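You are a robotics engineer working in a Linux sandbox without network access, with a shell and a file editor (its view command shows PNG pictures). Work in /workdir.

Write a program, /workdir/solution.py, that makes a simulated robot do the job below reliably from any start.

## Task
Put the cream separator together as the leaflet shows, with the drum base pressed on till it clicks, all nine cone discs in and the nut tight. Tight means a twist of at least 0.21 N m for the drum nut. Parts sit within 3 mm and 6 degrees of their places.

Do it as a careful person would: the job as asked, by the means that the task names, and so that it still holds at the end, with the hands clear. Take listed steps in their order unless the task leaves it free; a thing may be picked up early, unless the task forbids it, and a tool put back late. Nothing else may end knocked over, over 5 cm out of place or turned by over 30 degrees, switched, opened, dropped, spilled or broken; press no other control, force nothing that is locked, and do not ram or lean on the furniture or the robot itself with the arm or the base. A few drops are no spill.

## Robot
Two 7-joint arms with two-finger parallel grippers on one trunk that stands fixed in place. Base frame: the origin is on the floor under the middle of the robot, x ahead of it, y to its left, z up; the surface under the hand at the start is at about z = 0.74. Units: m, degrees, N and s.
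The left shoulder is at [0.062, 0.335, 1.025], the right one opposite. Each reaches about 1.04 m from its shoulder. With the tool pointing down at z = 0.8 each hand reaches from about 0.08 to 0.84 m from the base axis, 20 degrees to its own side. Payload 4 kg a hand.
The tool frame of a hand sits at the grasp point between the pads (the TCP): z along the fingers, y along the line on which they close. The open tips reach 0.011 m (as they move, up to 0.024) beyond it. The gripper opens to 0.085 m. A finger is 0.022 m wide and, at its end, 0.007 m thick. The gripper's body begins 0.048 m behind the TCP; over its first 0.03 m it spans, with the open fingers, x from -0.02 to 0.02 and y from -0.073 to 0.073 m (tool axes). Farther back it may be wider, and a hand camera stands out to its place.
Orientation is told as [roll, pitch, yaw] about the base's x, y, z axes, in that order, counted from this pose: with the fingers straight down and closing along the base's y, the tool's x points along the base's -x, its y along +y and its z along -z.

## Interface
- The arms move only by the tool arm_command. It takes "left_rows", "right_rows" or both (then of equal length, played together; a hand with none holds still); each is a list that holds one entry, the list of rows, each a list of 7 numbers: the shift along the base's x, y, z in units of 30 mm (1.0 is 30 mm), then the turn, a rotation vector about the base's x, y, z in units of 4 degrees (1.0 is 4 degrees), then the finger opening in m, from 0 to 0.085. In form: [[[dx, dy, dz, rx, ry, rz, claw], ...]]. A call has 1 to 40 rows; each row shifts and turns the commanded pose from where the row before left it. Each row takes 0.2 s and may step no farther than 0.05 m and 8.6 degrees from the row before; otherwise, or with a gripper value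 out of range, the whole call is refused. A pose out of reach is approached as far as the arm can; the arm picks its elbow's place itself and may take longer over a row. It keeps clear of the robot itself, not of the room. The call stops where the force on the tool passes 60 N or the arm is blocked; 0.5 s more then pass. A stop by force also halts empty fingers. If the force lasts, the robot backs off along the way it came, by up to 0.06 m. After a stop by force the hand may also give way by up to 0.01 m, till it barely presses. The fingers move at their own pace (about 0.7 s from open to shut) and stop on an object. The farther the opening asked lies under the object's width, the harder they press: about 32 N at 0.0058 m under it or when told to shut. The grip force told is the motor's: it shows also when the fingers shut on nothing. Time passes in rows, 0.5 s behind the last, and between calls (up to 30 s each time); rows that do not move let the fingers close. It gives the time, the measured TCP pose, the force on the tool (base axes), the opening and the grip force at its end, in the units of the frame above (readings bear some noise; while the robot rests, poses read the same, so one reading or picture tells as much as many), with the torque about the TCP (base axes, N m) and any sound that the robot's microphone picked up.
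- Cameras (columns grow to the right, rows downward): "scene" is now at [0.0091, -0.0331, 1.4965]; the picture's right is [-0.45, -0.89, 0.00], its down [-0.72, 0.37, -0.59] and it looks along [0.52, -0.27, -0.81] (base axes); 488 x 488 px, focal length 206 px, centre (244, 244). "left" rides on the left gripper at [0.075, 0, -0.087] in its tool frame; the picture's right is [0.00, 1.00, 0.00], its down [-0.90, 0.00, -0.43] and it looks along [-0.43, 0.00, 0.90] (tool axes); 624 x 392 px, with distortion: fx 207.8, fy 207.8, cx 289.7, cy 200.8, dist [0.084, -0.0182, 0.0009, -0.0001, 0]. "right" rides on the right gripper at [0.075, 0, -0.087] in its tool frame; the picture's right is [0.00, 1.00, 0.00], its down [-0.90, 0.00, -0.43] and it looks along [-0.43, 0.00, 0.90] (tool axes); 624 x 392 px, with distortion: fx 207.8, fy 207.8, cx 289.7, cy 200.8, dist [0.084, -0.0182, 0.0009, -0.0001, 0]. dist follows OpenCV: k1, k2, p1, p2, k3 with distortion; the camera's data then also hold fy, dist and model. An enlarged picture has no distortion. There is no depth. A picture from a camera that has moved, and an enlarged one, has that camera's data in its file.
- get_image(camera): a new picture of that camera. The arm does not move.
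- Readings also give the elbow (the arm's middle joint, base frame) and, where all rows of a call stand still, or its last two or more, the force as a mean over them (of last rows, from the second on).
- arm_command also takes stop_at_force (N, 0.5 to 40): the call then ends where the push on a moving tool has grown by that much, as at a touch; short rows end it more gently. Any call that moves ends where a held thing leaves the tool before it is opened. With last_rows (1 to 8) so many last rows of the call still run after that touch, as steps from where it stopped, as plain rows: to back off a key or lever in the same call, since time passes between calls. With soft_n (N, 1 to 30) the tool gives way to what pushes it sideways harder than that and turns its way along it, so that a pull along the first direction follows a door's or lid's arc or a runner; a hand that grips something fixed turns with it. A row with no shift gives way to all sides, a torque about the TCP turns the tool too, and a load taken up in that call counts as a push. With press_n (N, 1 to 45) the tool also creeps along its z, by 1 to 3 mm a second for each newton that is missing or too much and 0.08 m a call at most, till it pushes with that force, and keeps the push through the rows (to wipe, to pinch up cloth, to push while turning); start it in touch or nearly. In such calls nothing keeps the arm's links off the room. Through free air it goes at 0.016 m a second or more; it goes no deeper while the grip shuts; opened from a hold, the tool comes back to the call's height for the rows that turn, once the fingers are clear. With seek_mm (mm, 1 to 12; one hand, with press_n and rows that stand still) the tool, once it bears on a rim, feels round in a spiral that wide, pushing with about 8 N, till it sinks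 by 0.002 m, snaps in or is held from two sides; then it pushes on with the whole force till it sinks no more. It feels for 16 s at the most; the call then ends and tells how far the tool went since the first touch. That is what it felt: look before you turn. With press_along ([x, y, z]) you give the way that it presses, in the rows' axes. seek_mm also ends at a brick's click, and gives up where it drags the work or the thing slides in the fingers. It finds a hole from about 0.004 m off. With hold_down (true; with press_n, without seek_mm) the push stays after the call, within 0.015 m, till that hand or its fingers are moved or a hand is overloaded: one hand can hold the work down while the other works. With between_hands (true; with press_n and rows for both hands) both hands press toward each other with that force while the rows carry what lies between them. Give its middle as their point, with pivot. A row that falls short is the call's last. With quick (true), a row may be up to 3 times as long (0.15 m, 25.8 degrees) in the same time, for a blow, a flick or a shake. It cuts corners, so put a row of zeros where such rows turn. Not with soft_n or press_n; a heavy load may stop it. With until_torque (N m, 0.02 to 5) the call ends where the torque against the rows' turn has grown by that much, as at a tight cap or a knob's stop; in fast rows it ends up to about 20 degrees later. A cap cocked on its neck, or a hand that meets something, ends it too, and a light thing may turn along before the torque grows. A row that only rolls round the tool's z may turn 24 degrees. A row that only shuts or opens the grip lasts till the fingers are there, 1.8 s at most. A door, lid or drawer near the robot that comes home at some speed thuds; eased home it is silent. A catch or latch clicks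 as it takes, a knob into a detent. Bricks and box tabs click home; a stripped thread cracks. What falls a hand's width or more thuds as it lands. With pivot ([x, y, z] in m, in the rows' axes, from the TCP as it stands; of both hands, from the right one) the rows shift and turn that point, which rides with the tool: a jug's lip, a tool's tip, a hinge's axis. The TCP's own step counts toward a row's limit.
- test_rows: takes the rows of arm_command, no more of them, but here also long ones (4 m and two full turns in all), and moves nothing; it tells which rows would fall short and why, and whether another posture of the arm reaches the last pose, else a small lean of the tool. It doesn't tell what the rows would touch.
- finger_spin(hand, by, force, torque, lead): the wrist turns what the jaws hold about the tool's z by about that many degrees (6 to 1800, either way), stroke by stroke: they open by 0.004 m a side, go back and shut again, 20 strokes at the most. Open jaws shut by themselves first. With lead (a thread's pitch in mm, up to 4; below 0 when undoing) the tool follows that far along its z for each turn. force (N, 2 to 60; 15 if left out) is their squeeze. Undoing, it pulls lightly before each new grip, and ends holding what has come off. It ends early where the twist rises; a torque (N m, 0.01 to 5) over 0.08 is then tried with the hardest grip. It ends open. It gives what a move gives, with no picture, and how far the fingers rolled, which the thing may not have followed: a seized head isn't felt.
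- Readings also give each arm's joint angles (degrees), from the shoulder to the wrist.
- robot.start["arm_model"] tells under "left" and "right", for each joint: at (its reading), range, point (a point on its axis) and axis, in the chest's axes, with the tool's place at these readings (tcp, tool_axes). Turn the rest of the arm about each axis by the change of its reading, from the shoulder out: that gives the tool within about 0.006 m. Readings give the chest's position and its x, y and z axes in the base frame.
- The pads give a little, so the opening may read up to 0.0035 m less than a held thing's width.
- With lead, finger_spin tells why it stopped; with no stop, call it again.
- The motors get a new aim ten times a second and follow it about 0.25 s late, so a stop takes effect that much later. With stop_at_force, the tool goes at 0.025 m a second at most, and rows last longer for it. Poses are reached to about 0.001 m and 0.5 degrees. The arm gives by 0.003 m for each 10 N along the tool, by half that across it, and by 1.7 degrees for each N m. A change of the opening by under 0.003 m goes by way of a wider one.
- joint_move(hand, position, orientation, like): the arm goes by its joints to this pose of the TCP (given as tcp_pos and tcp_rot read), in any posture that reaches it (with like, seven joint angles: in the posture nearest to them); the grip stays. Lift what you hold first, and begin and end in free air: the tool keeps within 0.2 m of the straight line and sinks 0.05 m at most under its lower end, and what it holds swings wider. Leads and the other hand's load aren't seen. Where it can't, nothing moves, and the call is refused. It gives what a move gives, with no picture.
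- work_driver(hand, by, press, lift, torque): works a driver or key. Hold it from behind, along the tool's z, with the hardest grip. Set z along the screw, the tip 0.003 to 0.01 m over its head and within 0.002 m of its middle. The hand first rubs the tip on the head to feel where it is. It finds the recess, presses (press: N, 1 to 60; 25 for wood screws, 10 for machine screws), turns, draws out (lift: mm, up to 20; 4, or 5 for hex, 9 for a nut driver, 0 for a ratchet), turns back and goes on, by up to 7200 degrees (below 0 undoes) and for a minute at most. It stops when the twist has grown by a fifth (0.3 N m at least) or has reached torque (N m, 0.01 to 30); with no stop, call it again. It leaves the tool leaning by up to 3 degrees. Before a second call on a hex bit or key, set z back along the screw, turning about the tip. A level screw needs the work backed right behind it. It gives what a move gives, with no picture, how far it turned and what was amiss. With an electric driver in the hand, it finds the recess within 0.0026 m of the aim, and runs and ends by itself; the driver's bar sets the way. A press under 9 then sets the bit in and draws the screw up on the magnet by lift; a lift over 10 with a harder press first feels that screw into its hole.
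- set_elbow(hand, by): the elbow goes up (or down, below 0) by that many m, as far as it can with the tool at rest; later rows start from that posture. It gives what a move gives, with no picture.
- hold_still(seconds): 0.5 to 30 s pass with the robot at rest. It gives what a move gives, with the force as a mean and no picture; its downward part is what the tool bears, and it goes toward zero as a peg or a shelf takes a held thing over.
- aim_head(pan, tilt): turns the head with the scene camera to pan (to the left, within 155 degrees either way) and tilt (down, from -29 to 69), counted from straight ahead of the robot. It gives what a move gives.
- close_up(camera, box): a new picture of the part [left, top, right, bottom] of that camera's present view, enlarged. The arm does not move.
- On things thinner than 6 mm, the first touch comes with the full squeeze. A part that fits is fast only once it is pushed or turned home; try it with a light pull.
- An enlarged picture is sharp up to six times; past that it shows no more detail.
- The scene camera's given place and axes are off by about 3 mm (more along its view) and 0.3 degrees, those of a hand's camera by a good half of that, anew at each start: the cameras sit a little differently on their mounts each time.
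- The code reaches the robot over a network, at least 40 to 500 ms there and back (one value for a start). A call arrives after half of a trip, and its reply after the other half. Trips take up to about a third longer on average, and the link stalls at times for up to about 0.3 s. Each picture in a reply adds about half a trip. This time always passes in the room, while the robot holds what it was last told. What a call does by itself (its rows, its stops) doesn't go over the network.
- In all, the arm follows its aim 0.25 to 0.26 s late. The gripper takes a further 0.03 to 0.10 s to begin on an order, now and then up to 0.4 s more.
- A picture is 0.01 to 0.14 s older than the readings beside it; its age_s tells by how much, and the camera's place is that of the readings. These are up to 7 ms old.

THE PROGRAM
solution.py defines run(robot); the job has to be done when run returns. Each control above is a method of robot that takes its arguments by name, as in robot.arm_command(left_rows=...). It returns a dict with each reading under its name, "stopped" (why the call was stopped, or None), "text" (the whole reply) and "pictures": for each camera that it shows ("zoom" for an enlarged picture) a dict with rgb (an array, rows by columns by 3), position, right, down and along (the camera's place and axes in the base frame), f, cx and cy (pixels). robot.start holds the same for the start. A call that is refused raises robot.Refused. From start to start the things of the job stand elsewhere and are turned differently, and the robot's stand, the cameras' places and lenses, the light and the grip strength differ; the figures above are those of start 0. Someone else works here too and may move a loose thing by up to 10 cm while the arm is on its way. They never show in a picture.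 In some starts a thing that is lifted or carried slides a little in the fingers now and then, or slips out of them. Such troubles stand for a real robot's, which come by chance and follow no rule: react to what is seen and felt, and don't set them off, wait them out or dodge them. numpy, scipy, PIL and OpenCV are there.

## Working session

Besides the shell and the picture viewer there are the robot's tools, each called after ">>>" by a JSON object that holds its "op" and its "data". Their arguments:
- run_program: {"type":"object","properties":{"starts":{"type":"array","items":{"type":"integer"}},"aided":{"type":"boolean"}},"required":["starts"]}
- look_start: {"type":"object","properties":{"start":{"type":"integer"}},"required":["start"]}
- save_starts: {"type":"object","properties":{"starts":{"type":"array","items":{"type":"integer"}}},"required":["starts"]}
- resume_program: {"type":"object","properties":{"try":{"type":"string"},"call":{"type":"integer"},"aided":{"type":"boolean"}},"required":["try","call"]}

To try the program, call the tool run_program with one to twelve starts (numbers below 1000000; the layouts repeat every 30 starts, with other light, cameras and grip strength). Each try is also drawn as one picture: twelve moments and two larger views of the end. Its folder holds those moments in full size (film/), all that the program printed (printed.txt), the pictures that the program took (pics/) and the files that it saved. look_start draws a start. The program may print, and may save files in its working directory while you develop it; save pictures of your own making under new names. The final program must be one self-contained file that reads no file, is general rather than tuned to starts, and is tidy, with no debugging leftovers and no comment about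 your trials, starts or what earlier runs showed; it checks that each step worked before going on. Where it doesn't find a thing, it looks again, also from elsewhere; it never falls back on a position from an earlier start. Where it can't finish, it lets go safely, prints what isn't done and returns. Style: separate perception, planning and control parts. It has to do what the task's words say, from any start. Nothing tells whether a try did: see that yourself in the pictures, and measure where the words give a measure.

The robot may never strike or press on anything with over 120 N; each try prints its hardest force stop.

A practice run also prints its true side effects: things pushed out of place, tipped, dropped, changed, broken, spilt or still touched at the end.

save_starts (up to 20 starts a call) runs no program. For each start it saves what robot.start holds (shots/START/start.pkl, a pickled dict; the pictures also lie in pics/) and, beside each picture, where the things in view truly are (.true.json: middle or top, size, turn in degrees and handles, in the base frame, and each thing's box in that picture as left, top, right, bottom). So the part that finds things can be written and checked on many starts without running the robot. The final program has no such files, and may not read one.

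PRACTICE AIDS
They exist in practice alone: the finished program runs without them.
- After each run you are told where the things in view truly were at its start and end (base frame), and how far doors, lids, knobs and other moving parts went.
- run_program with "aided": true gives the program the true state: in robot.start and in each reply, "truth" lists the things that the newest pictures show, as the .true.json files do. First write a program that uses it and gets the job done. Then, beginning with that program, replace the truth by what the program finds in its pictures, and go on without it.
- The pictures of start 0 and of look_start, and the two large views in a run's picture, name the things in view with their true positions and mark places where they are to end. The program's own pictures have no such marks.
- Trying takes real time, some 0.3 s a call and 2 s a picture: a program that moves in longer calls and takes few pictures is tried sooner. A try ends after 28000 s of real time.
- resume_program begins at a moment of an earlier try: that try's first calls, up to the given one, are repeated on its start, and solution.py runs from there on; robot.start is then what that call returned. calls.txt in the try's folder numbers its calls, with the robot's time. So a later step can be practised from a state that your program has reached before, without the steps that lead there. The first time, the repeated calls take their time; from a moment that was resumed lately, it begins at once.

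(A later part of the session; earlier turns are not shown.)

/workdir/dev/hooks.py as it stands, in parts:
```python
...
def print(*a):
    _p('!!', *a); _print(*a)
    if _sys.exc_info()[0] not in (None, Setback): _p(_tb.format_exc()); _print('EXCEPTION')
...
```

>>> {"op": "run_program", "data": {"starts": [180,183,185,187,188,191,192,194,196,198]}}

```text
start 180: the program ran to its end; ended at 564 s after 201 calls; force stops 0; side effects: none; picture: runs/029_start180/film.png
truly, at the start (base frame, m): separator base middle [0.488, -0.28, 0.794], turned -85.0 degrees; sealing ring middle [0.364, 0.125, 0.759], turned -90.0 degrees; cone disc middle [0.449, 0.125, 0.771], turned -90.0 degrees; cone disc middle [0.449, 0.037, 0.771], turned -90.0 degrees; cone disc middle [0.449, -0.051, 0.771], turned -90.0 degrees; cone disc middle [0.535, 0.125, 0.771], turned -90.0 degrees; cone disc middle [0.535, 0.037, 0.771], turned -90.0 degrees; cone disc middle [0.535, -0.051, 0.771], turned -90.0 degrees; cone disc middle [0.62, 0.125, 0.771], turned -90.0 degrees; cone disc middle [0.62, 0.037, 0.771], turned -90.0 degrees; cone disc middle [0.62, -0.051, 0.771], turned -90.0 degrees; top disc middle [0.62, -0.139, 0.779], turned -90.0 degrees; drum hood middle [0.332, -0.049, 0.785], turned 63.0 degrees; milk spout middle [0.398, -0.47, 0.764], turned -5.0 degrees; cream spout middle [0.382, -0.66, 0.764], turned -5.0 degrees; float chamber middle [0.668, -0.692, 0.765], turned 74.0 degrees
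truly, at the end (base frame, m): separator base middle [0.488, -0.28, 0.794], turned -85.0 degrees; sealing ring middle [0.364, 0.125, 0.759], turned -90.0 degrees; cone disc middle [0.449, 0.125, 0.771], turned -90.0 degrees; cone disc middle [0.449, 0.037, 0.771], turned -90.0 degrees; cone disc middle [0.449, -0.051, 0.771], turned -90.0 degrees; cone disc middle [0.535, 0.125, 0.771], turned -90.0 degrees; cone disc middle [0.535, 0.037, 0.771], turned -90.0 degrees; cone disc middle [0.535, -0.051, 0.771], turned -90.0 degrees; cone disc middle [0.62, 0.125, 0.771], turned -90.0 degrees; cone disc middle [0.62, 0.037, 0.771], turned -90.0 degrees; cone disc middle [0.62, -0.051, 0.771], turned -90.0 degrees; top disc middle [0.62, -0.139, 0.779], turned -90.0 degrees; drum hood middle [0.332, -0.049, 0.785], turned 63.0 degrees; milk spout middle [0.471, -0.263, 0.859], turned -134.0 degrees; cream spout middle [0.476, -0.299, 0.885], turned -34.0 degrees; float chamber middle [0.489, -0.28, 0.913], turned 80.0 degrees
Setback: the fingers missed the bowl.
Setback: the plug is not where it was.
Setback: the plug left the fingers.

start 183: the program ran to its end; ended at 2463 s after 652 calls; force stops 0; side effects: none; picture: runs/029_start183/film.png
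truly, at the start (base frame, m): separator base middle [0.608, -0.281, 0.794], turned -90.0 degrees; sealing ring middle [0.462, 0.133, 0.759], turned -89.0 degrees; cone disc middle [0.548, 0.134, 0.771], turned -89.0 degrees; cone disc middle [0.549, 0.046, 0.771], turned -89.0 degrees; cone disc middle [0.55, -0.042, 0.771], turned -89.0 degrees; cone disc middle [0.633, 0.135, 0.771], turned -89.0 degrees; cone disc middle [0.634, 0.047, 0.771], turned -89.0 degrees; cone disc middle [0.635, -0.041, 0.771], turned -89.0 degrees; cone disc middle [0.718, 0.136, 0.771], turned -89.0 degrees; cone disc middle [0.719, 0.048, 0.771], turned -89.0 degrees; cone disc middle [0.72, -0.04, 0.771], turned -89.0 degrees; top disc middle [0.722, -0.128, 0.779], turned -89.0 degrees; drum hood middle [0.456, -0.077, 0.785], turned -69.0 degrees; milk spout middle [0.491, -0.474, 0.764], turned -10.0 degrees; cream spout middle [0.538, -0.803, 0.76], turned 84.0 degrees; float chamber middle [0.729, -0.689, 0.766], turned -40.0 degrees
truly, at the end (base frame, m): separator base middle [0.608, -0.281, 0.794], turned -90.0 degrees; sealing ring middle [0.462, 0.133, 0.759], turned -89.0 degrees; cone disc middle [0.548, 0.134, 0.771], turned -89.0 degrees; cone disc middle [0.549, 0.046, 0.771], turned -89.0 degrees; cone disc middle [0.55, -0.042, 0.771], turned -89.0 degrees; cone disc middle [0.633, 0.135, 0.771], turned -89.0 degrees; cone disc middle [0.634, 0.047, 0.771], turned -89.0 degrees; cone disc middle [0.635, -0.041, 0.771], turned -89.0 degrees; cone disc middle [0.718, 0.136, 0.771], turned -89.0 degrees; cone disc middle [0.719, 0.048, 0.771], turned -89.0 degrees; cone disc middle [0.72, -0.04, 0.771], turned -89.0 degrees; top disc middle [0.722, -0.128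, 0.779], turned -89.0 degrees; drum hood middle [0.456, -0.077, 0.785], turned -69.0 degrees; milk spout middle [0.594, -0.263, 0.859], turned -140.0 degrees; cream spout middle [0.594, -0.3, 0.885], turned -40.0 degrees; float chamber middle [0.61, -0.281, 0.913], turned -41.0 degrees
Setback: the milk spout does not sit right.
Setback: the plug left the fingers.
Setback: the plug is not to be seen.
Setback: the plug is not to be seen.
Setback: the plug is not where it was.
Setback: the plug is not to be seen.
Setback: the plug is not to be seen.
Setback: the plug is not to be seen.
Setback: the plug is not to be seen.
Setback: the plug is not to be seen.
Setback: the plug is not to be seen.
Setback: the plug is not to be seen.
Setback: the plug is not to be seen.
GAVE UP plug Setback('the plug is not to be seen')
FAILED Setback('the plug is not to be seen')

start 185: the program ran to its end; ended at 2087 s after 524 calls; force stops 0; side effects: none; picture: runs/029_start185/film.png
truly, at the start (base frame, m): separator base middle [0.52, -0.232, 0.794], turned -91.0 degrees; sealing ring middle [0.388, 0.199, 0.759], turned -90.0 degrees; cone disc middle [0.474, 0.199, 0.771], turned -90.0 degrees; cone disc middle [0.474, 0.111, 0.771], turned -90.0 degrees; cone disc middle [0.474, 0.023, 0.771], turned -90.0 degrees; cone disc middle [0.559, 0.2, 0.771], turned -90.0 degrees; cone disc middle [0.559, 0.112, 0.771], turned -90.0 degrees; cone disc middle [0.56, 0.024, 0.771], turned -90.0 degrees; cone disc middle [0.644, 0.2, 0.771], turned -90.0 degrees; cone disc middle [0.645, 0.112, 0.771], turned -90.0 degrees; cone disc middle [0.645, 0.024, 0.771], turned -90.0 degrees; top disc middle [0.645, -0.064, 0.779], turned -90.0 degrees;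 drum hood middle [0.352, 0.046, 0.785], turned -157.0 degrees; milk spout middle [0.396, -0.433, 0.764], turned -162.0 degrees; cream spout middle [0.491, -0.757, 0.756], turned -93.0 degrees; float chamber middle [0.434, -0.605, 0.766], turned -14.0 degrees
truly, at the end (base frame, m): separator base middle [0.52, -0.232, 0.794], turned -91.0 degrees; sealing ring middle [0.388, 0.199, 0.759], turned -90.0 degrees; cone disc middle [0.474, 0.199, 0.771], turned -90.0 degrees; cone disc middle [0.474, 0.111, 0.771], turned -90.0 degrees; cone disc middle [0.474, 0.023, 0.771], turned -90.0 degrees; cone disc middle [0.559, 0.2, 0.771], turned -90.0 degrees; cone disc middle [0.559, 0.112, 0.771], turned -90.0 degrees; cone disc middle [0.56, 0.024, 0.771], turned -90.0 degrees; cone disc middle [0.644, 0.2, 0.771], turned -90.0 degrees; cone disc middle [0.645, 0.112, 0.771], turned -90.0 degrees; cone disc middle [0.645, 0.024, 0.771], turned -90.0 degrees; top disc middle [0.645, -0.064, 0.779], turned -90.0 degrees; drum hood middle [0.352, 0.046, 0.785], turned -157.0 degrees; milk spout middle [0.506, -0.212, 0.859], turned -142.0 degrees; cream spout middle [0.505, -0.249, 0.885], turned -41.0 degrees; float chamber middle [0.52, -0.232, 0.913], turned -15.0 degrees
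Setback: the plug is not where it was.
Setback: the plug left the fingers.
Setback: the plug is not to be seen.
Setback: the plug is not to be seen.
Setback: the plug is not to be seen.
Setback: the plug is not to be seen.
Setback: the plug is not to be seen.
Setback: the plug is not to be seen.
Setback: the plug is not to be seen.
Setback: the plug is not to be seen.
Setback: the plug is not to be seen.
Setback: the plug is not to be seen.
GAVE UP plug Setback('the plug is not to be seen')
FAILED Setback('the plug is not to be seen')

start 187: the program ran to its end; ended at 505 s after 202 calls; force stops 0; side effects: none; picture: runs/029_start187/film.png
truly, at the start (base frame, m): separator base middle [0.502, -0.224, 0.794], turned -90.0 degrees; sealing ring middle [0.364, 0.175, 0.759], turned -90.0 degrees; cone disc middle [0.449, 0.175, 0.771], turned -90.0 degrees; cone disc middle [0.449, 0.087, 0.771], turned -90.0 degrees; cone disc middle [0.449, -0.001, 0.771], turned -90.0 degrees; cone disc middle [0.535, 0.175, 0.771], turned -90.0 degrees; cone disc middle [0.535, 0.087, 0.771], turned -90.0 degrees; cone disc middle [0.535, -0.001, 0.771], turned -90.0 degrees; cone disc middle [0.62, 0.175, 0.771], turned -90.0 degrees; cone disc middle [0.62, 0.087, 0.771], turned -90.0 degrees; cone disc middle [0.62, -0.001, 0.771], turned -90.0 degrees; top disc middle [0.62, -0.089, 0.779], turned -90.0 degrees; drum hood middle [0.346, 0.033, 0.785], turned -166.0 degrees; milk spout middle [0.384, -0.423, 0.764], turned 3.0 degrees; cream spout middle [0.399, -0.682, 0.764], turned -68.0 degrees; float chamber middle [0.704, -0.573, 0.763], turned 125.0 degrees
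truly, at the end (base frame, m): separator base middle [0.502, -0.224, 0.794], turned -90.0 degrees; sealing ring middle [0.364, 0.175, 0.759], turned -90.0 degrees; cone disc middle [0.449, 0.175, 0.771], turned -90.0 degrees; cone disc middle [0.449, 0.087, 0.771], turned -90.0 degrees; cone disc middle [0.449, -0.001, 0.771], turned -90.0 degrees; cone disc middle [0.535, 0.175, 0.771], turned -90.0 degrees; cone disc middle [0.535, 0.087, 0.771], turned -90.0 degrees; cone disc middle [0.535, -0.001, 0.771], turned -90.0 degrees; cone disc middle [0.62, 0.175, 0.771], turned -90.0 degrees; cone disc middle [0.62, 0.087, 0.771], turned -90.0 degrees; cone disc middle [0.62, -0.001, 0.771], turned -90.0 degrees; top disc middle [0.62, -0.089, 0.779], turned -90.0 degrees; drum hood middle [0.346, 0.033, 0.785], turned -166.0 degrees; milk spout middle [0.489, -0.205, 0.859], turned -142.0 degrees; cream spout middle [0.488, -0.243, 0.885], turned -40.0 degrees; float chamber middle [0.503, -0.225, 0.913], turned 125.0 degrees
Setback: the cream spout left the fingers.
Setback: the plug left the fingers.
Setback: the plug left the fingers.
Setback: no grip would take the plug.
Setback: no grip would take the plug.
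Setback: no grip would take the plug.
Setback: no grip would take the plug.
Setback: no grip would take the plug.
Setback: no grip would take the plug.
Setback: no grip would take the plug.
Setback: no grip would take the plug.
Setback: no grip would take the plug.
Setback: no grip would take the plug.
GAVE UP plug Setback('no grip would take the plug')
FAILED Setback('no grip would take the plug')

start 188: the program ran to its end; ended at 589 s after 216 calls; force stops 0; side effects: none; picture: runs/029_start188/film.png
truly, at the start (base frame, m): separator base middle [0.582, -0.231, 0.794], turned -88.0 degrees; sealing ring middle [0.413, 0.191, 0.759], turned -90.0 degrees; cone disc middle [0.498, 0.192, 0.771], turned -90.0 degrees; cone disc middle [0.498, 0.104, 0.771], turned -90.0 degrees; cone disc middle [0.498, 0.016, 0.771], turned -90.0 degrees; cone disc middle [0.583, 0.192, 0.771], turned -90.0 degrees; cone disc middle [0.583, 0.104, 0.771], turned -90.0 degrees; cone disc middle [0.584, 0.016, 0.771], turned -90.0 degrees; cone disc middle [0.668, 0.192, 0.771], turned -90.0 degrees; cone disc middle [0.669, 0.104, 0.771], turned -90.0 degrees; cone disc middle [0.669, 0.016, 0.771], turned -90.0 degrees; top disc middle [0.669, -0.072, 0.779], turned -90.0 degrees; drum hood middle [0.405, 0.067, 0.785], turned 71.0 degrees; milk spout middle [0.446, -0.414, 0.764], turned 66.0 degrees; cream spout middle [0.52, -0.632, 0.764], turned 91.0 degrees; float chamber middle [0.684, -0.593, 0.766], turned 17.0 degrees
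truly, at the end (base frame, m): separator base middle [0.582, -0.231, 0.794], turned -88.0 degrees; sealing ring middle [0.413, 0.191, 0.759], turned -90.0 degrees; cone disc middle [0.498, 0.192, 0.771], turned -90.0 degrees; cone disc middle [0.498, 0.104, 0.771], turned -90.0 degrees; cone disc middle [0.498, 0.016, 0.771], turned -90.0 degrees; cone disc middle [0.583, 0.192, 0.771], turned -90.0 degrees; cone disc middle [0.583, 0.104, 0.771], turned -90.0 degrees; cone disc middle [0.584, 0.016, 0.771], turned -90.0 degrees; cone disc middle [0.668, 0.192, 0.771], turned -90.0 degrees; cone disc middle [0.669, 0.104, 0.771], turned -90.0 degrees; cone disc middle [0.669, 0.016, 0.771], turned -90.0 degrees; top disc middle [0.669, -0.072, 0.779], turned -90.0 degrees; drum hood middle [0.405, 0.067, 0.785], turned 71.0 degrees; milk spout middle [0.567, -0.213, 0.859], turned -137.0 degrees; cream spout middle [0.569, -0.248, 0.885], turned -38.0 degrees; float chamber middle [0.584, -0.229, 0.913], turned 20.0 degrees
Setback: the fingers missed the milk spout.
Setback: the milk spout is not where it was.
Setback: the plug left the fingers.

start 191: the program ran to its end; ended at 495 s after 180 calls; force stops 0; side effects: none; picture: runs/029_start191/film.png
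truly, at the start (base frame, m): separator base middle [0.569, -0.285, 0.794], turned -97.0 degrees; sealing ring middle [0.431, 0.126, 0.759], turned -92.0 degrees; cone disc middle [0.516, 0.124, 0.771], turned -92.0 degrees; cone disc middle [0.513, 0.036, 0.771], turned -92.0 degrees; cone disc middle [0.511, -0.052, 0.771], turned -92.0 degrees; cone disc middle [0.602, 0.121, 0.771], turned -92.0 degrees; cone disc middle [0.599, 0.033, 0.771], turned -92.0 degrees; cone disc middle [0.596, -0.055, 0.771], turned -92.0 degrees; cone disc middle [0.687, 0.118, 0.771], turned -92.0 degrees; cone disc middle [0.684, 0.03, 0.771], turned -92.0 degrees; cone disc middle [0.681, -0.058, 0.771], turned -92.0 degrees; top disc middle [0.678, -0.146, 0.779], turned -92.0 degrees; drum hood middle [0.546, -0.142, 0.785], turned -161.0 degrees; milk spout middle [0.432, -0.459, 0.764], turned 0.0 degrees; cream spout middle [0.458, -0.691, 0.764], turned -12.0 degrees; float chamber middle [0.707, -0.632, 0.766], turned 21.0 degrees
truly, at the end (base frame, m): separator base middle [0.569, -0.285, 0.794], turned -97.0 degrees; sealing ring middle [0.431, 0.126, 0.759], turned -92.0 degrees; cone disc middle [0.516, 0.124, 0.771], turned -92.0 degrees; cone disc middle [0.513, 0.036, 0.771], turned -92.0 degrees; cone disc middle [0.511, -0.052, 0.771], turned -92.0 degrees; cone disc middle [0.602, 0.121, 0.771], turned -92.0 degrees; cone disc middle [0.599, 0.033, 0.771], turned -92.0 degrees; cone disc middle [0.596, -0.055, 0.771], turned -92.0 degrees; cone disc middle [0.687, 0.118, 0.771], turned -92.0 degrees; cone disc middle [0.684, 0.03, 0.771], turned -92.0 degrees; cone disc middle [0.681, -0.058, 0.771], turned -92.0 degrees; top disc middle [0.678, -0.146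, 0.779], turned -92.0 degrees; drum hood middle [0.546, -0.142, 0.785], turned -161.0 degrees; milk spout middle [0.557, -0.265, 0.859], turned -148.0 degrees; cream spout middle [0.553, -0.301, 0.885], turned -47.0 degrees; float chamber middle [0.57, -0.286, 0.913], turned 14.0 degrees
Setback: the plug left the fingers.

start 192: the program ran to its end; ended at 514 s after 162 calls; force stops 0; side effects: none; picture: runs/029_start192/film.png
truly, at the start (base frame, m): separator base middle [0.414, -0.177, 0.794], turned 6.0 degrees; sealing ring middle [0.364, 0.225, 0.759], turned -90.0 degrees; cone disc middle [0.449, 0.225, 0.771], turned -90.0 degrees; cone disc middle [0.449, 0.137, 0.771], turned -90.0 degrees; cone disc middle [0.449, 0.049, 0.771], turned -90.0 degrees; cone disc middle [0.535, 0.225, 0.771], turned -90.0 degrees; cone disc middle [0.535, 0.137, 0.771], turned -90.0 degrees; cone disc middle [0.535, 0.049, 0.771], turned -90.0 degrees; cone disc middle [0.62, 0.225, 0.771], turned -90.0 degrees; cone disc middle [0.62, 0.137, 0.771], turned -90.0 degrees; cone disc middle [0.62, 0.049, 0.771], turned -90.0 degrees; top disc middle [0.62, -0.039, 0.779], turned -90.0 degrees; drum hood middle [0.344, 0.076, 0.785], turned 140.0 degrees; milk spout middle [0.381, -0.39, 0.764], turned -3.0 degrees; cream spout middle [0.351, -0.597, 0.764], turned 72.0 degrees; float chamber middle [0.655, -0.631, 0.765], turned -122.0 degrees
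truly, at the end (base frame, m): separator base middle [0.414, -0.177, 0.794], turned 6.0 degrees; sealing ring middle [0.364, 0.225, 0.759], turned -90.0 degrees; cone disc middle [0.449, 0.225, 0.771], turned -90.0 degrees; cone disc middle [0.449, 0.137, 0.771], turned -90.0 degrees; cone disc middle [0.449, 0.049, 0.771], turned -90.0 degrees; cone disc middle [0.535, 0.225, 0.771], turned -90.0 degrees; cone disc middle [0.535, 0.137, 0.771], turned -90.0 degrees; cone disc middle [0.535, 0.049, 0.771], turned -90.0 degrees; cone disc middle [0.62, 0.225, 0.771], turned -90.0 degrees; cone disc middle [0.62, 0.137, 0.771], turned -90.0 degrees; cone disc middle [0.62, 0.049, 0.771], turned -90.0 degrees; top disc middle [0.62, -0.039, 0.779], turned -90.0 degrees; drum hood middle [0.344, 0.076, 0.785], turned 140.0 degrees; milk spout middle [0.398, -0.193, 0.859], turned -44.0 degrees; cream spout middle [0.435, -0.189, 0.885], turned 57.0 degrees; float chamber middle [0.415, -0.176, 0.913], turned -115.0 degrees
Setback: the plug left the fingers.

start 194: the program ran to its end; ended at 452 s after 177 calls; force stops 0; side effects: none; picture: runs/029_start194/film.png
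truly, at the start (base frame, m): separator base middle [0.458, -0.28, 0.794], turned -92.0 degrees; sealing ring middle [0.314, 0.125, 0.759], turned -90.0 degrees; cone disc middle [0.399, 0.125, 0.771], turned -90.0 degrees; cone disc middle [0.399, 0.037, 0.771], turned -90.0 degrees; cone disc middle [0.399, -0.051, 0.771], turned -90.0 degrees; cone disc middle [0.485, 0.125, 0.771], turned -90.0 degrees; cone disc middle [0.485, 0.037, 0.771], turned -90.0 degrees; cone disc middle [0.485, -0.051, 0.771], turned -90.0 degrees; cone disc middle [0.57, 0.125, 0.771], turned -90.0 degrees; cone disc middle [0.57, 0.037, 0.771], turned -90.0 degrees; cone disc middle [0.57, -0.051, 0.771], turned -90.0 degrees; top disc middle [0.57, -0.139, 0.779], turned -90.0 degrees; drum hood middle [0.313, -0.336, 0.777], turned -110.0 degrees; milk spout middle [0.339, -0.496, 0.764], turned 129.0 degrees; cream spout middle [0.489, -0.842, 0.756], turned 1.0 degrees; float chamber middle [0.661, -0.651, 0.763], turned -43.0 degrees
truly, at the end (base frame, m): separator base middle [0.458, -0.28, 0.794], turned -92.0 degrees; sealing ring middle [0.314, 0.125, 0.759], turned -90.0 degrees; cone disc middle [0.399, 0.125, 0.771], turned -90.0 degrees; cone disc middle [0.399, 0.037, 0.771], turned -90.0 degrees; cone disc middle [0.399, -0.051, 0.771], turned -90.0 degrees; cone disc middle [0.485, 0.125, 0.771], turned -90.0 degrees; cone disc middle [0.485, 0.037, 0.771], turned -90.0 degrees; cone disc middle [0.485, -0.051, 0.771], turned -90.0 degrees; cone disc middle [0.57, 0.125, 0.771], turned -90.0 degrees; cone disc middle [0.57, 0.037, 0.771], turned -90.0 degrees; cone disc middle [0.57, -0.051, 0.771], turned -90.0 degrees; top disc middle [0.57, -0.139,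 0.779], turned -90.0 degrees; drum hood middle [0.313, -0.336, 0.777], turned -110.0 degrees; milk spout middle [0.444, -0.262, 0.859], turned -141.0 degrees; cream spout middle [0.443, -0.298, 0.885], turned -42.0 degrees; float chamber middle [0.458, -0.281, 0.913], turned -45.0 degrees
Setback: the fingers missed the plug.
Setback: the plug is not where it was.
Setback: the plug left the fingers.
Setback: no grip would take the plug.
Setback: no grip would take the plug.
Setback: no grip would take the plug.
Setback: no grip would take the plug.
Setback: no grip would take the plug.
Setback: no grip would take the plug.
Setback: no grip would take the plug.
Setback: no grip would take the plug.
Setback: no grip would take the plug.
GAVE UP plug Setback('no grip would take the plug')
FAILED Setback('no grip would take the plug')

start 196: the program ran to its end; ended at 685 s after 223 calls; force stops 0; side effects: none; picture: runs/029_start196/film.png
truly, at the start (base frame, m): separator base middle [0.552, -0.182, 0.794], turned -90.0 degrees; sealing ring middle [0.402, 0.215, 0.759], turned -85.0 degrees; cone disc middle [0.487, 0.222, 0.771], turned -85.0 degrees; cone disc middle [0.494, 0.134, 0.771], turned -85.0 degrees; cone disc middle [0.501, 0.047, 0.771], turned -85.0 degrees; cone disc middle [0.572, 0.229, 0.771], turned -85.0 degrees; cone disc middle [0.579, 0.141, 0.771], turned -85.0 degrees; cone disc middle [0.586, 0.053, 0.771], turned -85.0 degrees; cone disc middle [0.657, 0.236, 0.771], turned -85.0 degrees; cone disc middle [0.664, 0.148, 0.771], turned -85.0 degrees; cone disc middle [0.671, 0.06, 0.771], turned -85.0 degrees; top disc middle [0.678, -0.027, 0.779], turned -85.0 degrees; drum hood middle [0.396,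 -0.206, 0.777], turned -158.0 degrees; milk spout middle [0.402, -0.356, 0.764], turned -178.0 degrees; cream spout middle [0.42, -0.59, 0.764], turned 14.0 degrees; float chamber middle [0.728, -0.508, 0.764], turned 171.0 degrees
truly, at the end (base frame, m): separator base middle [0.552, -0.182, 0.794], turned -90.0 degrees; sealing ring middle [0.402, 0.215, 0.759], turned -85.0 degrees; cone disc middle [0.487, 0.222, 0.771], turned -85.0 degrees; cone disc middle [0.494, 0.134, 0.771], turned -85.0 degrees; cone disc middle [0.501, 0.047, 0.771], turned -85.0 degrees; cone disc middle [0.572, 0.229, 0.771], turned -85.0 degrees; cone disc middle [0.579, 0.141, 0.771], turned -85.0 degrees; cone disc middle [0.586, 0.053, 0.771], turned -85.0 degrees; cone disc middle [0.657, 0.236, 0.771], turned -85.0 degrees; cone disc middle [0.664, 0.148, 0.771], turned -85.0 degrees; cone disc middle [0.671, 0.06, 0.771], turned -85.0 degrees; top disc middle [0.678, -0.027, 0.779], turned -85.0 degrees; drum hood middle [0.396, -0.206, 0.777], turned -158.0 degrees; milk spout middle [0.538, -0.164, 0.859], turned -140.0 degrees; cream spout middle [0.539, -0.2, 0.885], turned -40.0 degrees; float chamber middle [0.555, -0.182, 0.913], turned 171.0 degrees
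Setback: the fingers missed the milk spout.
Setback: the milk spout is not where it was.
Setback: the plug left the fingers.

start 198: the program ran to its end; ended at 2570 s after 678 calls; force stops 0; side effects: none; picture: runs/029_start198/film.png
truly, at the start (base frame, m): separator base middle [0.497, -0.275, 0.794], turned -87.0 degrees; sealing ring middle [0.292, 0.146, 0.759], turned -89.0 degrees; cone disc middle [0.377, 0.147, 0.771], turned -89.0 degrees; cone disc middle [0.378, 0.059, 0.771], turned -89.0 degrees; cone disc middle [0.379, -0.029, 0.771], turned -89.0 degrees; cone disc middle [0.462, 0.149, 0.771], turned -89.0 degrees; cone disc middle [0.463, 0.061, 0.771], turned -89.0 degrees; cone disc middle [0.465, -0.027, 0.771], turned -89.0 degrees; cone disc middle [0.547, 0.15, 0.771], turned -89.0 degrees; cone disc middle [0.549, 0.062, 0.771], turned -89.0 degrees; cone disc middle [0.55, -0.026, 0.771], turned -89.0 degrees; top disc middle [0.551, -0.114, 0.779], turned -89.0 degrees; drum hood middle [0.294, -0.03, 0.785], turned -89.0 degrees; milk spout middle [0.332, -0.48, 0.764], turned 0.0 degrees; cream spout middle [0.323, -0.708, 0.764], turned -44.0 degrees; float chamber middle [0.647, -0.636, 0.763], turned 135.0 degrees
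truly, at the end (base frame, m): separator base middle [0.497, -0.275, 0.794], turned -87.0 degrees; sealing ring middle [0.292, 0.146, 0.759], turned -89.0 degrees; cone disc middle [0.377, 0.147, 0.771], turned -89.0 degrees; cone disc middle [0.378, 0.059, 0.771], turned -89.0 degrees; cone disc middle [0.379, -0.029, 0.771], turned -89.0 degrees; cone disc middle [0.462, 0.149, 0.771], turned -89.0 degrees; cone disc middle [0.463, 0.061, 0.771], turned -89.0 degrees; cone disc middle [0.465, -0.027, 0.771], turned -89.0 degrees; cone disc middle [0.547, 0.15, 0.771], turned -89.0 degrees; cone disc middle [0.549, 0.062, 0.771], turned -89.0 degrees; cone disc middle [0.55, -0.026, 0.771], turned -89.0 degrees; top disc middle [0.551, -0.114, 0.779], turned -89.0 degrees; drum hood middle [0.294, -0.03, 0.785], turned -89.0 degrees; milk spout middle [0.482, -0.257, 0.859], turned -136.0 degrees; cream spout middle [0.485, -0.293, 0.885], turned -36.0 degrees; float chamber middle [0.498, -0.274, 0.913], turned 140.0 degrees
Setback: the plug left the fingers.
Setback: the plug is not to be seen.
Setback: the plug is not to be seen.
Setback: the plug is not to be seen.
Setback: the plug is not to be seen.
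Setback: the plug is not to be seen.
Setback: the plug is not to be seen.
Setback: the plug is not to be seen.
Setback: the plug is not to be seen.
Setback: the plug is not to be seen.
Setback: the plug is not to be seen.
Setback: the plug is not to be seen.
GAVE UP plug Setback('the plug is not to be seen')
FAILED Setback('the plug is not to be seen')
```

```bash
cd /workdir/runs; for s in 183 185 187 194 198; do echo == $s; grep -n "^!!\|^## placed" 029_start$s/log.txt | cut -c1-170 | head -14; done; ls 029_start183 029_start183/film
```

```text
== 183
119:!! Setback: the milk spout does not sit right.
162:## placed milk spout (-0.1,-0.2,102.9 t0.0 h-50.0) right
206:## placed cream spout (-0.7,0.6,128.7 t0.0 h50.2) right
226:## placed float chamber (-1.1,-0.1,155.0 t0.0 h-0.0) right
247:## placed float (0.0,0.1,165.1 t0.0 h-0.0) right
267:## placed bowl (-1.0,-0.8,181.8 t0.0 h-0.0) right
276:!! DROP plug row 36 of 54 (606.5,-400.8,775.3 t0.0 h74.6)
278:!! Setback: the plug left the fingers.
589:!! Setback: the plug is not to be seen.
810:!! Setback: the plug is not to be seen.
1078:!! Setback: the plug is not where it was.
1323:!! Setback: the plug is not to be seen.
1413:!! Setback: the plug is not to be seen.
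1543:!! Setback: the plug is not to be seen.
== 185
137:## placed milk spout (0.5,-0.8,103.3 t0.0 h-50.2) right
181:## placed cream spout (0.1,-1.0,129.1 t0.0 h50.0) right
199:## placed float chamber (1.0,0.4,155.5 t0.0 h-0.0) right
219:## placed float (-1.1,-0.4,165.5 t0.0 h0.0) right
237:## placed bowl (0.5,-0.0,182.2 t0.0 h0.0) right
241:!! Setback: the plug is not where it was.
276:!! DROP plug row 35 of 43 (593.6,-333.4,1015.2 t0.0 h178.8)
278:!! Setback: the plug left the fingers.
534:!! Setback: the plug is not to be seen.
743:!! Setback: the plug is not to be seen.
946:!! Setback: the plug is not to be seen.
1155:!! Setback: the plug is not to be seen.
1368:!! Setback: the plug is not to be seen.
1580:!! Setback: the plug is not to be seen.
== 187
161:## placed milk spout (-0.9,-0.3,103.4 t0.0 h-51.9) right
194:!! Setback: the cream spout left the fingers.
280:## placed cream spout (-1.1,0.3,128.9 t0.0 h50.1) right
299:## placed float chamber (-0.3,0.7,154.9 t0.0 h-0.0) right
319:## placed float (-0.7,-0.1,165.3 t0.0 h0.0) right
338:## placed bowl (-0.2,0.1,182.3 t0.0 h-0.0) right
352:!! Setback: the plug left the fingers.
386:!! DROP plug row 35 of 55 (538.6,-337.9,767.3 t0.0 h89.8)
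388:!! Setback: the plug left the fingers.
426:!! Setback: no grip would take the plug.
430:!! Setback: no grip would take the plug.
434:!! Setback: no grip would take the plug.
438:!! Setback: no grip would take the plug.
442:!! Setback: no grip would take the plug.
== 194
112:## placed milk spout (-0.9,0.4,102.8 t0.0 h-49.9) right
157:## placed cream spout (-0.1,0.3,128.8 t0.0 h50.2) right
176:## placed float chamber (0.0,0.4,155.0 t0.0 h0.0) right
196:## placed float (-0.9,0.1,165.1 t0.0 h-0.0) right
214:## placed bowl (0.2,-0.1,181.8 t0.0 h0.0) right
222:!! Setback: the fingers missed the plug.
229:!! Setback: the plug is not where it was.
263:!! DROP plug row 35 of 54 (478.5,-398.2,766.4 t0.0 h73.1)
265:!! Setback: the plug left the fingers.
297:!! Setback: no grip would take the plug.
301:!! Setback: no grip would take the plug.
305:!! Setback: no grip would take the plug.
309:!! Setback: no grip would take the plug.
313:!! Setback: no grip would take the plug.
== 198
110:## placed milk spout (-1.0,0.0,102.6 t0.0 h-50.1) right
154:## placed cream spout (-0.6,-0.5,128.8 t0.0 h49.9) right
173:## placed float chamber (0.2,-0.5,155.0 t0.0 h0.0) right
193:## placed float (-1.2,0.3,165.2 t0.0 h-0.0) right
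212:## placed bowl (0.8,0.0,181.6 t0.0 h-0.0) right
239:!! DROP plug row 20 of 27 (516.0,-374.1,1014.6 t0.0 h79.5)
241:!! Setback: the plug left the fingers.
433:!! Setback: the plug is not to be seen.
626:!! Setback: the plug is not to be seen.
821:!! Setback: the plug is not to be seen.
1014:!! Setback: the plug is not to be seen.
1217:!! Setback: the plug is not to be seen.
1448:!! Setback: the plug is not to be seen.
1653:!! Setback: the plug is not to be seen.
029_start183:
calls.txt
film
film.png
fits.pkl
log.txt
pics
printed.txt
solution.py
state0029.pkl
state0055.pkl
state0072.pkl
state0090.pkl
state0106.pkl
state0122.pkl
state0137.pkl
state0147.pkl
state0186.pkl
state0227.pkl
state0288.pkl
state0311.pkl
state0350.pkl
state0401.pkl
state0451.pkl
state0505.pkl
state0555.pkl
state0604.pkl
view0004.pkl
view0007.pkl
view0009.pkl
view0011.pkl
view0013.pkl
view0015.pkl
view0017.pkl
view0019.pkl
view0023.pkl
view0025.pkl
view0029.pkl
view0031.pkl
view0035.pkl
view0041.pkl
view0045.pkl
view0049.pkl
view0051.pkl
view0053.pkl
view0055.pkl
view0057.pkl
view0059.pkl
view0064.pkl
view0068.pkl
view0072.pkl
view0074.pkl
view0076.pkl
view0082.pkl
view0086.pkl
view0090.pkl
view0093.pkl
view0098.pkl
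view0102.pkl
view0106.pkl
view0108.pkl
view0113.pkl
view0118.pkl
view0122.pkl
view0124.pkl
view0129.pkl
view0133.pkl
view0137.pkl
view0139.pkl
view0150.pkl
view0154.pkl
view0156.pkl
view0158.pkl
view0161.pkl
view0163.pkl
view0165.pkl
view0167.pkl
view0171.pkl
view0174.pkl
view0176.pkl
view0178.pkl
view0180.pkl
view0182.pkl
view0184.pkl
view0186.pkl
view0189.pkl
view0191.pkl
view0193.pkl
view0195.pkl
view0197.pkl
view0199.pkl
view0202.pkl
view0204.pkl
view0206.pkl
view0209.pkl
view0213.pkl
view0216.pkl
view0220.pkl
view0223.pkl
view0225.pkl
view0227.pkl
view0230.pkl
view0234.pkl
view0236.pkl
view0238.pkl
view0240.pkl
view0242.pkl
view0244.pkl
view0246.pkl
view0248.pkl
view0250.pkl
view0253.pkl
view0257.pkl
view0261.pkl
view0264.pkl
view0267.pkl
view0271.pkl
view0278.pkl
view0287.pkl
view0290.pkl
view0292.pkl
view0294.pkl
view0296.pkl
view0298.pkl
view0301.pkl
view0304.pkl
view0307.pkl
view0309.pkl
view0311.pkl
view0314.pkl
view0317.pkl
view0319.pkl
view0321.pkl
view0323.pkl
view0325.pkl
view0327.pkl
view0329.pkl
view0331.pkl
view0333.pkl
view0336.pkl
view0339.pkl
view0343.pkl
view0346.pkl
view0348.pkl
view0350.pkl
view0353.pkl
view0356.pkl
view0358.pkl
view0360.pkl
view0362.pkl
view0364.pkl
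view0366.pkl
view0370.pkl
view0372.pkl
view0375.pkl
view0377.pkl
view0379.pkl
view0383.pkl
view0386.pkl
view0390.pkl
view0393.pkl
view0395.pkl
view0397.pkl
view0399.pkl
view0401.pkl
view0404.pkl
view0406.pkl
view0408.pkl
view0410.pkl
view0412.pkl
view0414.pkl
view0417.pkl
view0420.pkl
view0422.pkl
view0425.pkl
view0427.pkl
view0429.pkl
view0433.pkl
view0436.pkl
view0440.pkl
view0443.pkl
view0445.pkl
view0447.pkl
view0449.pkl
view0451.pkl
view0454.pkl
view0456.pkl
view0458.pkl
view0460.pkl
view0462.pkl
view0464.pkl
view0466.pkl
view0470.pkl
view0472.pkl
view0475.pkl
view0477.pkl
view0479.pkl
view0483.pkl
view0486.pkl
view0490.pkl
view0493.pkl
view0495.pkl
view0497.pkl
view0499.pkl
view0501.pkl
view0503.pkl
view0505.pkl
view0509.pkl
view0511.pkl
view0513.pkl
view0515.pkl
view0517.pkl
view0519.pkl
view0521.pkl
view0524.pkl
view0526.pkl
view0529.pkl
view0531.pkl
view0533.pkl
view0537.pkl
view0540.pkl
view0544.pkl
view0547.pkl
view0549.pkl
view0551.pkl
view0553.pkl
view0555.pkl
view0558.pkl
view0560.pkl
view0562.pkl
view0564.pkl
view0566.pkl
view0568.pkl
view0571.pkl
view0574.pkl
view0576.pkl
view0579.pkl
view0581.pkl
view0583.pkl
view0586.pkl
view0589.pkl
view0593.pkl
view0596.pkl
view0598.pkl
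view0600.pkl
view0602.pkl
view0604.pkl
view0607.pkl
view0609.pkl
view0611.pkl
view0613.pkl
view0615.pkl
view0617.pkl
view0619.pkl
view0622.pkl
view0624.pkl
view0627.pkl
view0629.pkl
view0631.pkl
view0634.pkl
view0637.pkl
view0641.pkl
view0644.pkl
view0646.pkl
view0648.pkl
view0650.pkl
view0652.pkl

029_start183/film:
00_0s.png
01_72s.png
02_144s.png
03_222s.png
04_352s.png
05_519s.png
06_820s.png
07_1168s.png
08_1458s.png
09_1708s.png
10_2120s.png
11_2463s.png
```

```bash
cd /workdir/dev; cat mont.py; cat hooks.py | head -120
```

```text
import sys, cv2, numpy as np
def mont(files, out, cols=3, scale=1.0):
    ims=[cv2.imread(f) if isinstance(f,str) else f for f in files]
    ims=[cv2.resize(i,None,fx=scale,fy=scale,interpolation=cv2.INTER_AREA if scale<1 else cv2.INTER_CUBIC) for i in ims]
    h=max(i.shape[0] for i in ims); w=max(i.shape[1] for i in ims)
    rows=(len(ims)+cols-1)//cols
    M=np.zeros((rows*h,cols*w,3),np.uint8)
    for k,i in enumerate(ims):
        M[k//cols*h:k//cols*h+i.shape[0],k%cols*w:k%cols*w+i.shape[1]]=i
        if isinstance(files[k],str): cv2.putText(M,files[k].split('/')[-1][:-4],(k%cols*w+3,k//cols*h+14),0,0.45,(0,0,255),1)
    cv2.imwrite(out,M)
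if __name__=='__main__':
    mont(sys.argv[4:],sys.argv[1],int(sys.argv[2]),float(sys.argv[3]))
# ---- development hooks (not part of the final program)
import pickle as _pk, base64 as _b64, io as _io, zlib as _z, sys as _sys, traceback as _tb, time as _time, copy as _copy
np.set_printoptions(precision=1, suppress=True, linewidth=200)
_SH = {k: v for k, v in list(globals().items()) if isinstance(v, Shape)}
_LOG = open('log.txt', 'w'); _N = [0]; _FITS = []; _JOB = [None]
def _p(*a):
    _LOG.write(' '.join(map(str, a)) + '\n'); _LOG.flush()
def _ps(p): return f'({p.p[0]:.1f},{p.p[1]:.1f},{p.p[2]:.1f} t{p.tilt:.1f} h{p.heading:.1f})'
def _enc(o):
    if isinstance(o, Shape):
        for k, v in _SH.items():
            if v is o: return ('#S', k)
        return ('#B', o.name, [[list(map(float, c)) for c in b] for b in o.blocks])
    if isinstance(o, Pose): return ('#P', o.p.tolist(), o.R.tolist())
    if isinstance(o, np.ndarray): return ('#A', o.tolist(), str(o.dtype))
    if isinstance(o, np.generic): return o.item()
    if isinstance(o, (Thing, Camera, Bench, Slack, Reach)): return ('#O', type(o).__name__, _enc(o.__dict__))
    if isinstance(o, dict): return {k: _enc(v) for k, v in o.items()}
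    if isinstance(o, (list, tuple)): return [_enc(v) for v in o]
    return o
def _dec(o):
    if isinstance(o, tuple):
        if o[0] == '#S': return _SH[o[1]]
        if o[0] == '#B': return Shape(o[1], blocks=tuple((tuple(a), tuple(b)) for a, b in o[2]))
        if o[0] == '#P': return Pose(o[1], o[2])
        if o[0] == '#A': return np.array(o[1], o[2])
        x = object.__new__(globals()[o[1]]); x.__dict__.update(_dec(o[2])); return x
    if isinstance(o, dict): return {k: _dec(v) for k, v in o.items()}
    if isinstance(o, list): return [_dec(v) for v in o]
    return o
def _where():
    return '>'.join(f.name for f in _tb.extract_stack()[:-2] if not f.name.startswith(('_', '<')) and f.name not in ('run', 'play', 'call', 'go', 'main', 'view', 'close_up'))[-60:]
_call = Link.call
_CMD = {}
def _logged(self, control, **k):
    _N[0] += 1
    before = self.readings
    r = _call(self, control, **k)
    if control == 'close_up':
        z = r['pictures']['zoom']; z['n'] = _N[0]; z['hand'] = k['camera']
    o = {a: b for a, b in k.items() if not a.endswith('rows') and a != 'hand'}
    side = 'left' if 'left_rows' in k or k.get('hand') == 'left' else 'right'
    if 'left_tcp_pos' in r and control != 'close_up':
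        pos = np.array(r[side + '_tcp_pos']) * 1000
        if control == 'arm_command':
            _CMD[side] = _CMD.get(side, np.array(before[side + '_tcp_pos']) * 1000) + 30 * np.array(k[side + '_rows'][0])[:, :3].sum(0)
        off = pos - _CMD.get(side, pos)
        if r['stopped'] or 'press_n' in k or control != 'arm_command': _CMD[side] = pos
        tail = ' '.join(l for l in r['text'].split('\n') if not l.startswith(('left_', 'right_', 'time', 'chest', 'head pan', 'left joints allow', 'right joints allow')))
        tail = tail.replace("the commanded pose now lies on the row's line, as far along as the tool got", '').replace('the force on the tool changed by as much as was asked', 'TOUCH')
        _p(_N[0], f"{r['time']:.0f}s", _where()[-28:], '' if control == 'arm_command' else control, side[0], pos, np.round(r[side + '_tcp_rot']).astype(int), 'F', np.array(r[side + '_force']), f"w{r[side + '_gripper_width'] * 1000:.1f}", 'q', np.round(r[side + '_joint angles'][2:]).astype(int), o or '', tail[:400])
    return r
Link.call = _logged
_vinit = View.__init__
def _view(self, picture, camera):
    _vinit(self, picture, camera); self.n = picture.get('n'); self.raw = picture
    if self.n: _pk.dump((dict(picture), _enc(camera)), open(f'view{self.n:04d}.pkl', 'wb'))
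View.__init__ = _view
_fit = fit
def fit(views, guess, slack, others=(), pivot=None, tries=60):
    f = _fit(views, guess, slack, others, pivot, tries)
    w = _where()
    if 'search' not in w:
        s = guess.pose.step_to(f.pose)
        _p('   fit', w.split('>')[-2] if w.endswith('>fit') else w.split('>')[-1], [v.n for v in views], guess.shape.name, _ps(f.pose), 'step', s, f'm{f.match:.2f} s{f.seen:.2f}')
        _FITS.append(dict(views=[v.n for v in views], where=w, guess=_enc(guess), slack=_enc(slack), others=_enc(list(others)), pivot=_enc(pivot), tries=tries, pose=_enc(f.pose), match=f.match, hiders=[_enc(v.hiders) for v in views], cams=[_enc(v.camera) for v in views]))
    return f
def _checkpoint(job, tag):
    st = dict(bench=job.bench, arm=job.arm.side, extra={k: v for k, v in job.__dict__.items() if k not in ('link', 'arms', 'arm', 'bench', 'random')}, sounds=job.link.sounds,
              arms={s: {k: (v if k != 'lens' else {a: b for a, b in v.items() if a != 'rgb'}) for k, v in a.__dict__.items() if k != 'link'} for s, a in job.arms.items()})
    _pk.dump((_N[0], tag, _enc(st)), open(f'state{_N[0]:04d}.pkl', 'wb')); _pk.dump(_FITS, open('fits.pkl', 'wb'))
    _p('== checkpoint', _N[0], tag)
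def _restore(robot, blob):
    n, tag, st = _pk.loads(_z.decompress(_b64.b64decode(blob))); st = _dec(st); _N[0] = n
    job = object.__new__(Job); job.link = Link(robot); job.arms = {}; job.bench = st['bench']; job.fastened = False; job.__dict__.update(st['extra']); job.random = np.random.default_rng(0); job.link.sounds = st.get('sounds', [])
    if 'left_tcp_pos' not in robot.start: job.link.call('hold_still', seconds=0.5)
    for s, d in st['arms'].items():
        a = object.__new__(Arm); a.__dict__.update(d); a.reach.__dict__.setdefault('shunned', []); a.__dict__.setdefault('swung', False); a.link = job.link; a.lens['rgb'] = np.zeros((392, 624, 3), np.uint8); job.arms[s] = a
    job.arm = job.arms[st['arm']]
    return job
_mount = Job.mount
def _mount_logged(self):
    _JOB[0] = self; _checkpoint(self, self.bench.to_mount[0].name)
    _mount(self)
    t = self.bench.stack[-1]; b = self.bench.stack[0]; rel = b.pose.inverse @ t.pose
    _p('## placed', t.shape.name, _ps(rel), self.arm.side)
Job.mount = _mount_logged
_print = print
def print(*a):
    _p('!!', *a); _print(*a)
    if _sys.exc_info()[0] not in (None, Setback): _p(_tb.format_exc()); _print('EXCEPTION')
_STATE = None
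```

```bash
cd /workdir/runs; python3 - <<'E'
import cv2,numpy as np
ims=[]
for s in (183,185,198,187,194):
    im=cv2.imread(f'029_start{s}/film.png'); print(im.shape)
    h=im.shape[0]
    ims.append(im)
E
ls 029_start183/pics | head -5; ls 029_start183/pics | wc -l
```

```text
(1000, 1280, 3)
(1000, 1280, 3)
(1000, 1280, 3)
(1000, 1280, 3)
(1000, 1280, 3)
000_left.json
000_left.png
000_right.json
000_right.png
000_scene.json
486
```

View /workdir/runs/029_start183/film.png

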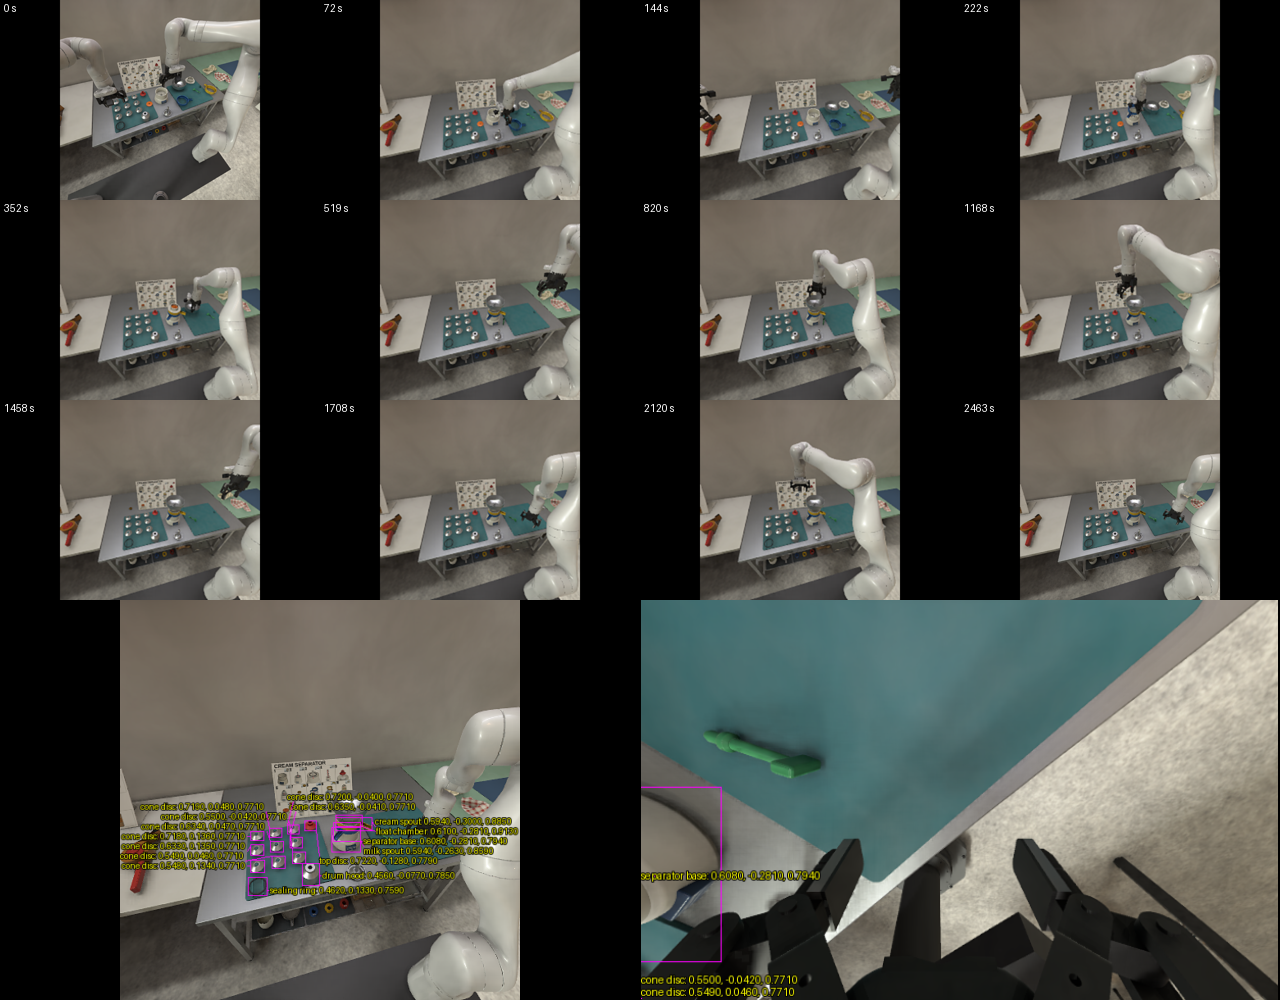

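```bash
cd /workdir/runs; sed -n 276,589p 029_start183/log.txt | grep -v "^[0-9]* [0-9]*s " | cut -c1-200 | awk '{ if ($0 ~ /m0\.[5-9]|m1\.|!!|==/) print }' | head -60
```

```text
!! DROP plug row 36 of 54 (606.5,-400.8,775.3 t0.0 h74.6)
!! Setback: the plug left the fingers.
== checkpoint 147 plug
   fit make_out [163, 165, 167] plug (604.7,-395.4,748.9 t84.9 h139.6) step [  1.9   2.6 -11.5   4.5   5.6   2.6] m0.51 s0.91
   fit make_out [163, 165, 167] plug (606.5,-396.0,746.3 t82.1 h148.1) step [ 1.8 -0.5 -2.6  0.9  2.8  0.5] m0.58 s0.91
   fit make_out [163, 165, 167] plug (606.7,-396.7,747.6 t93.2 h-5.3) step [-1.  -1.9  2.2  0.8 -1.9 -1.2] m0.52 s0.91
   fit make_out [163, 165, 167] plug (606.7,-397.0,747.9 t93.5 h-1.4) step [ 0.  -0.2  0.4  0.2 -0.5 -0.2] m0.52 s0.91
   fit make_out [180, 182] plug (605.3,-395.7,747.1 t83.8 h179.8) step [-2.  -1.1  1.7  1.1  8.9  0.8] m0.53 s0.84
   fit make_out [180, 182] plug (606.5,-395.7,745.3 t81.0 h163.8) step [ 1.2 -0.  -1.8  2.7  1.7  0.9] m0.55 s0.84
!! Setback: the plug is not to be seen.
```

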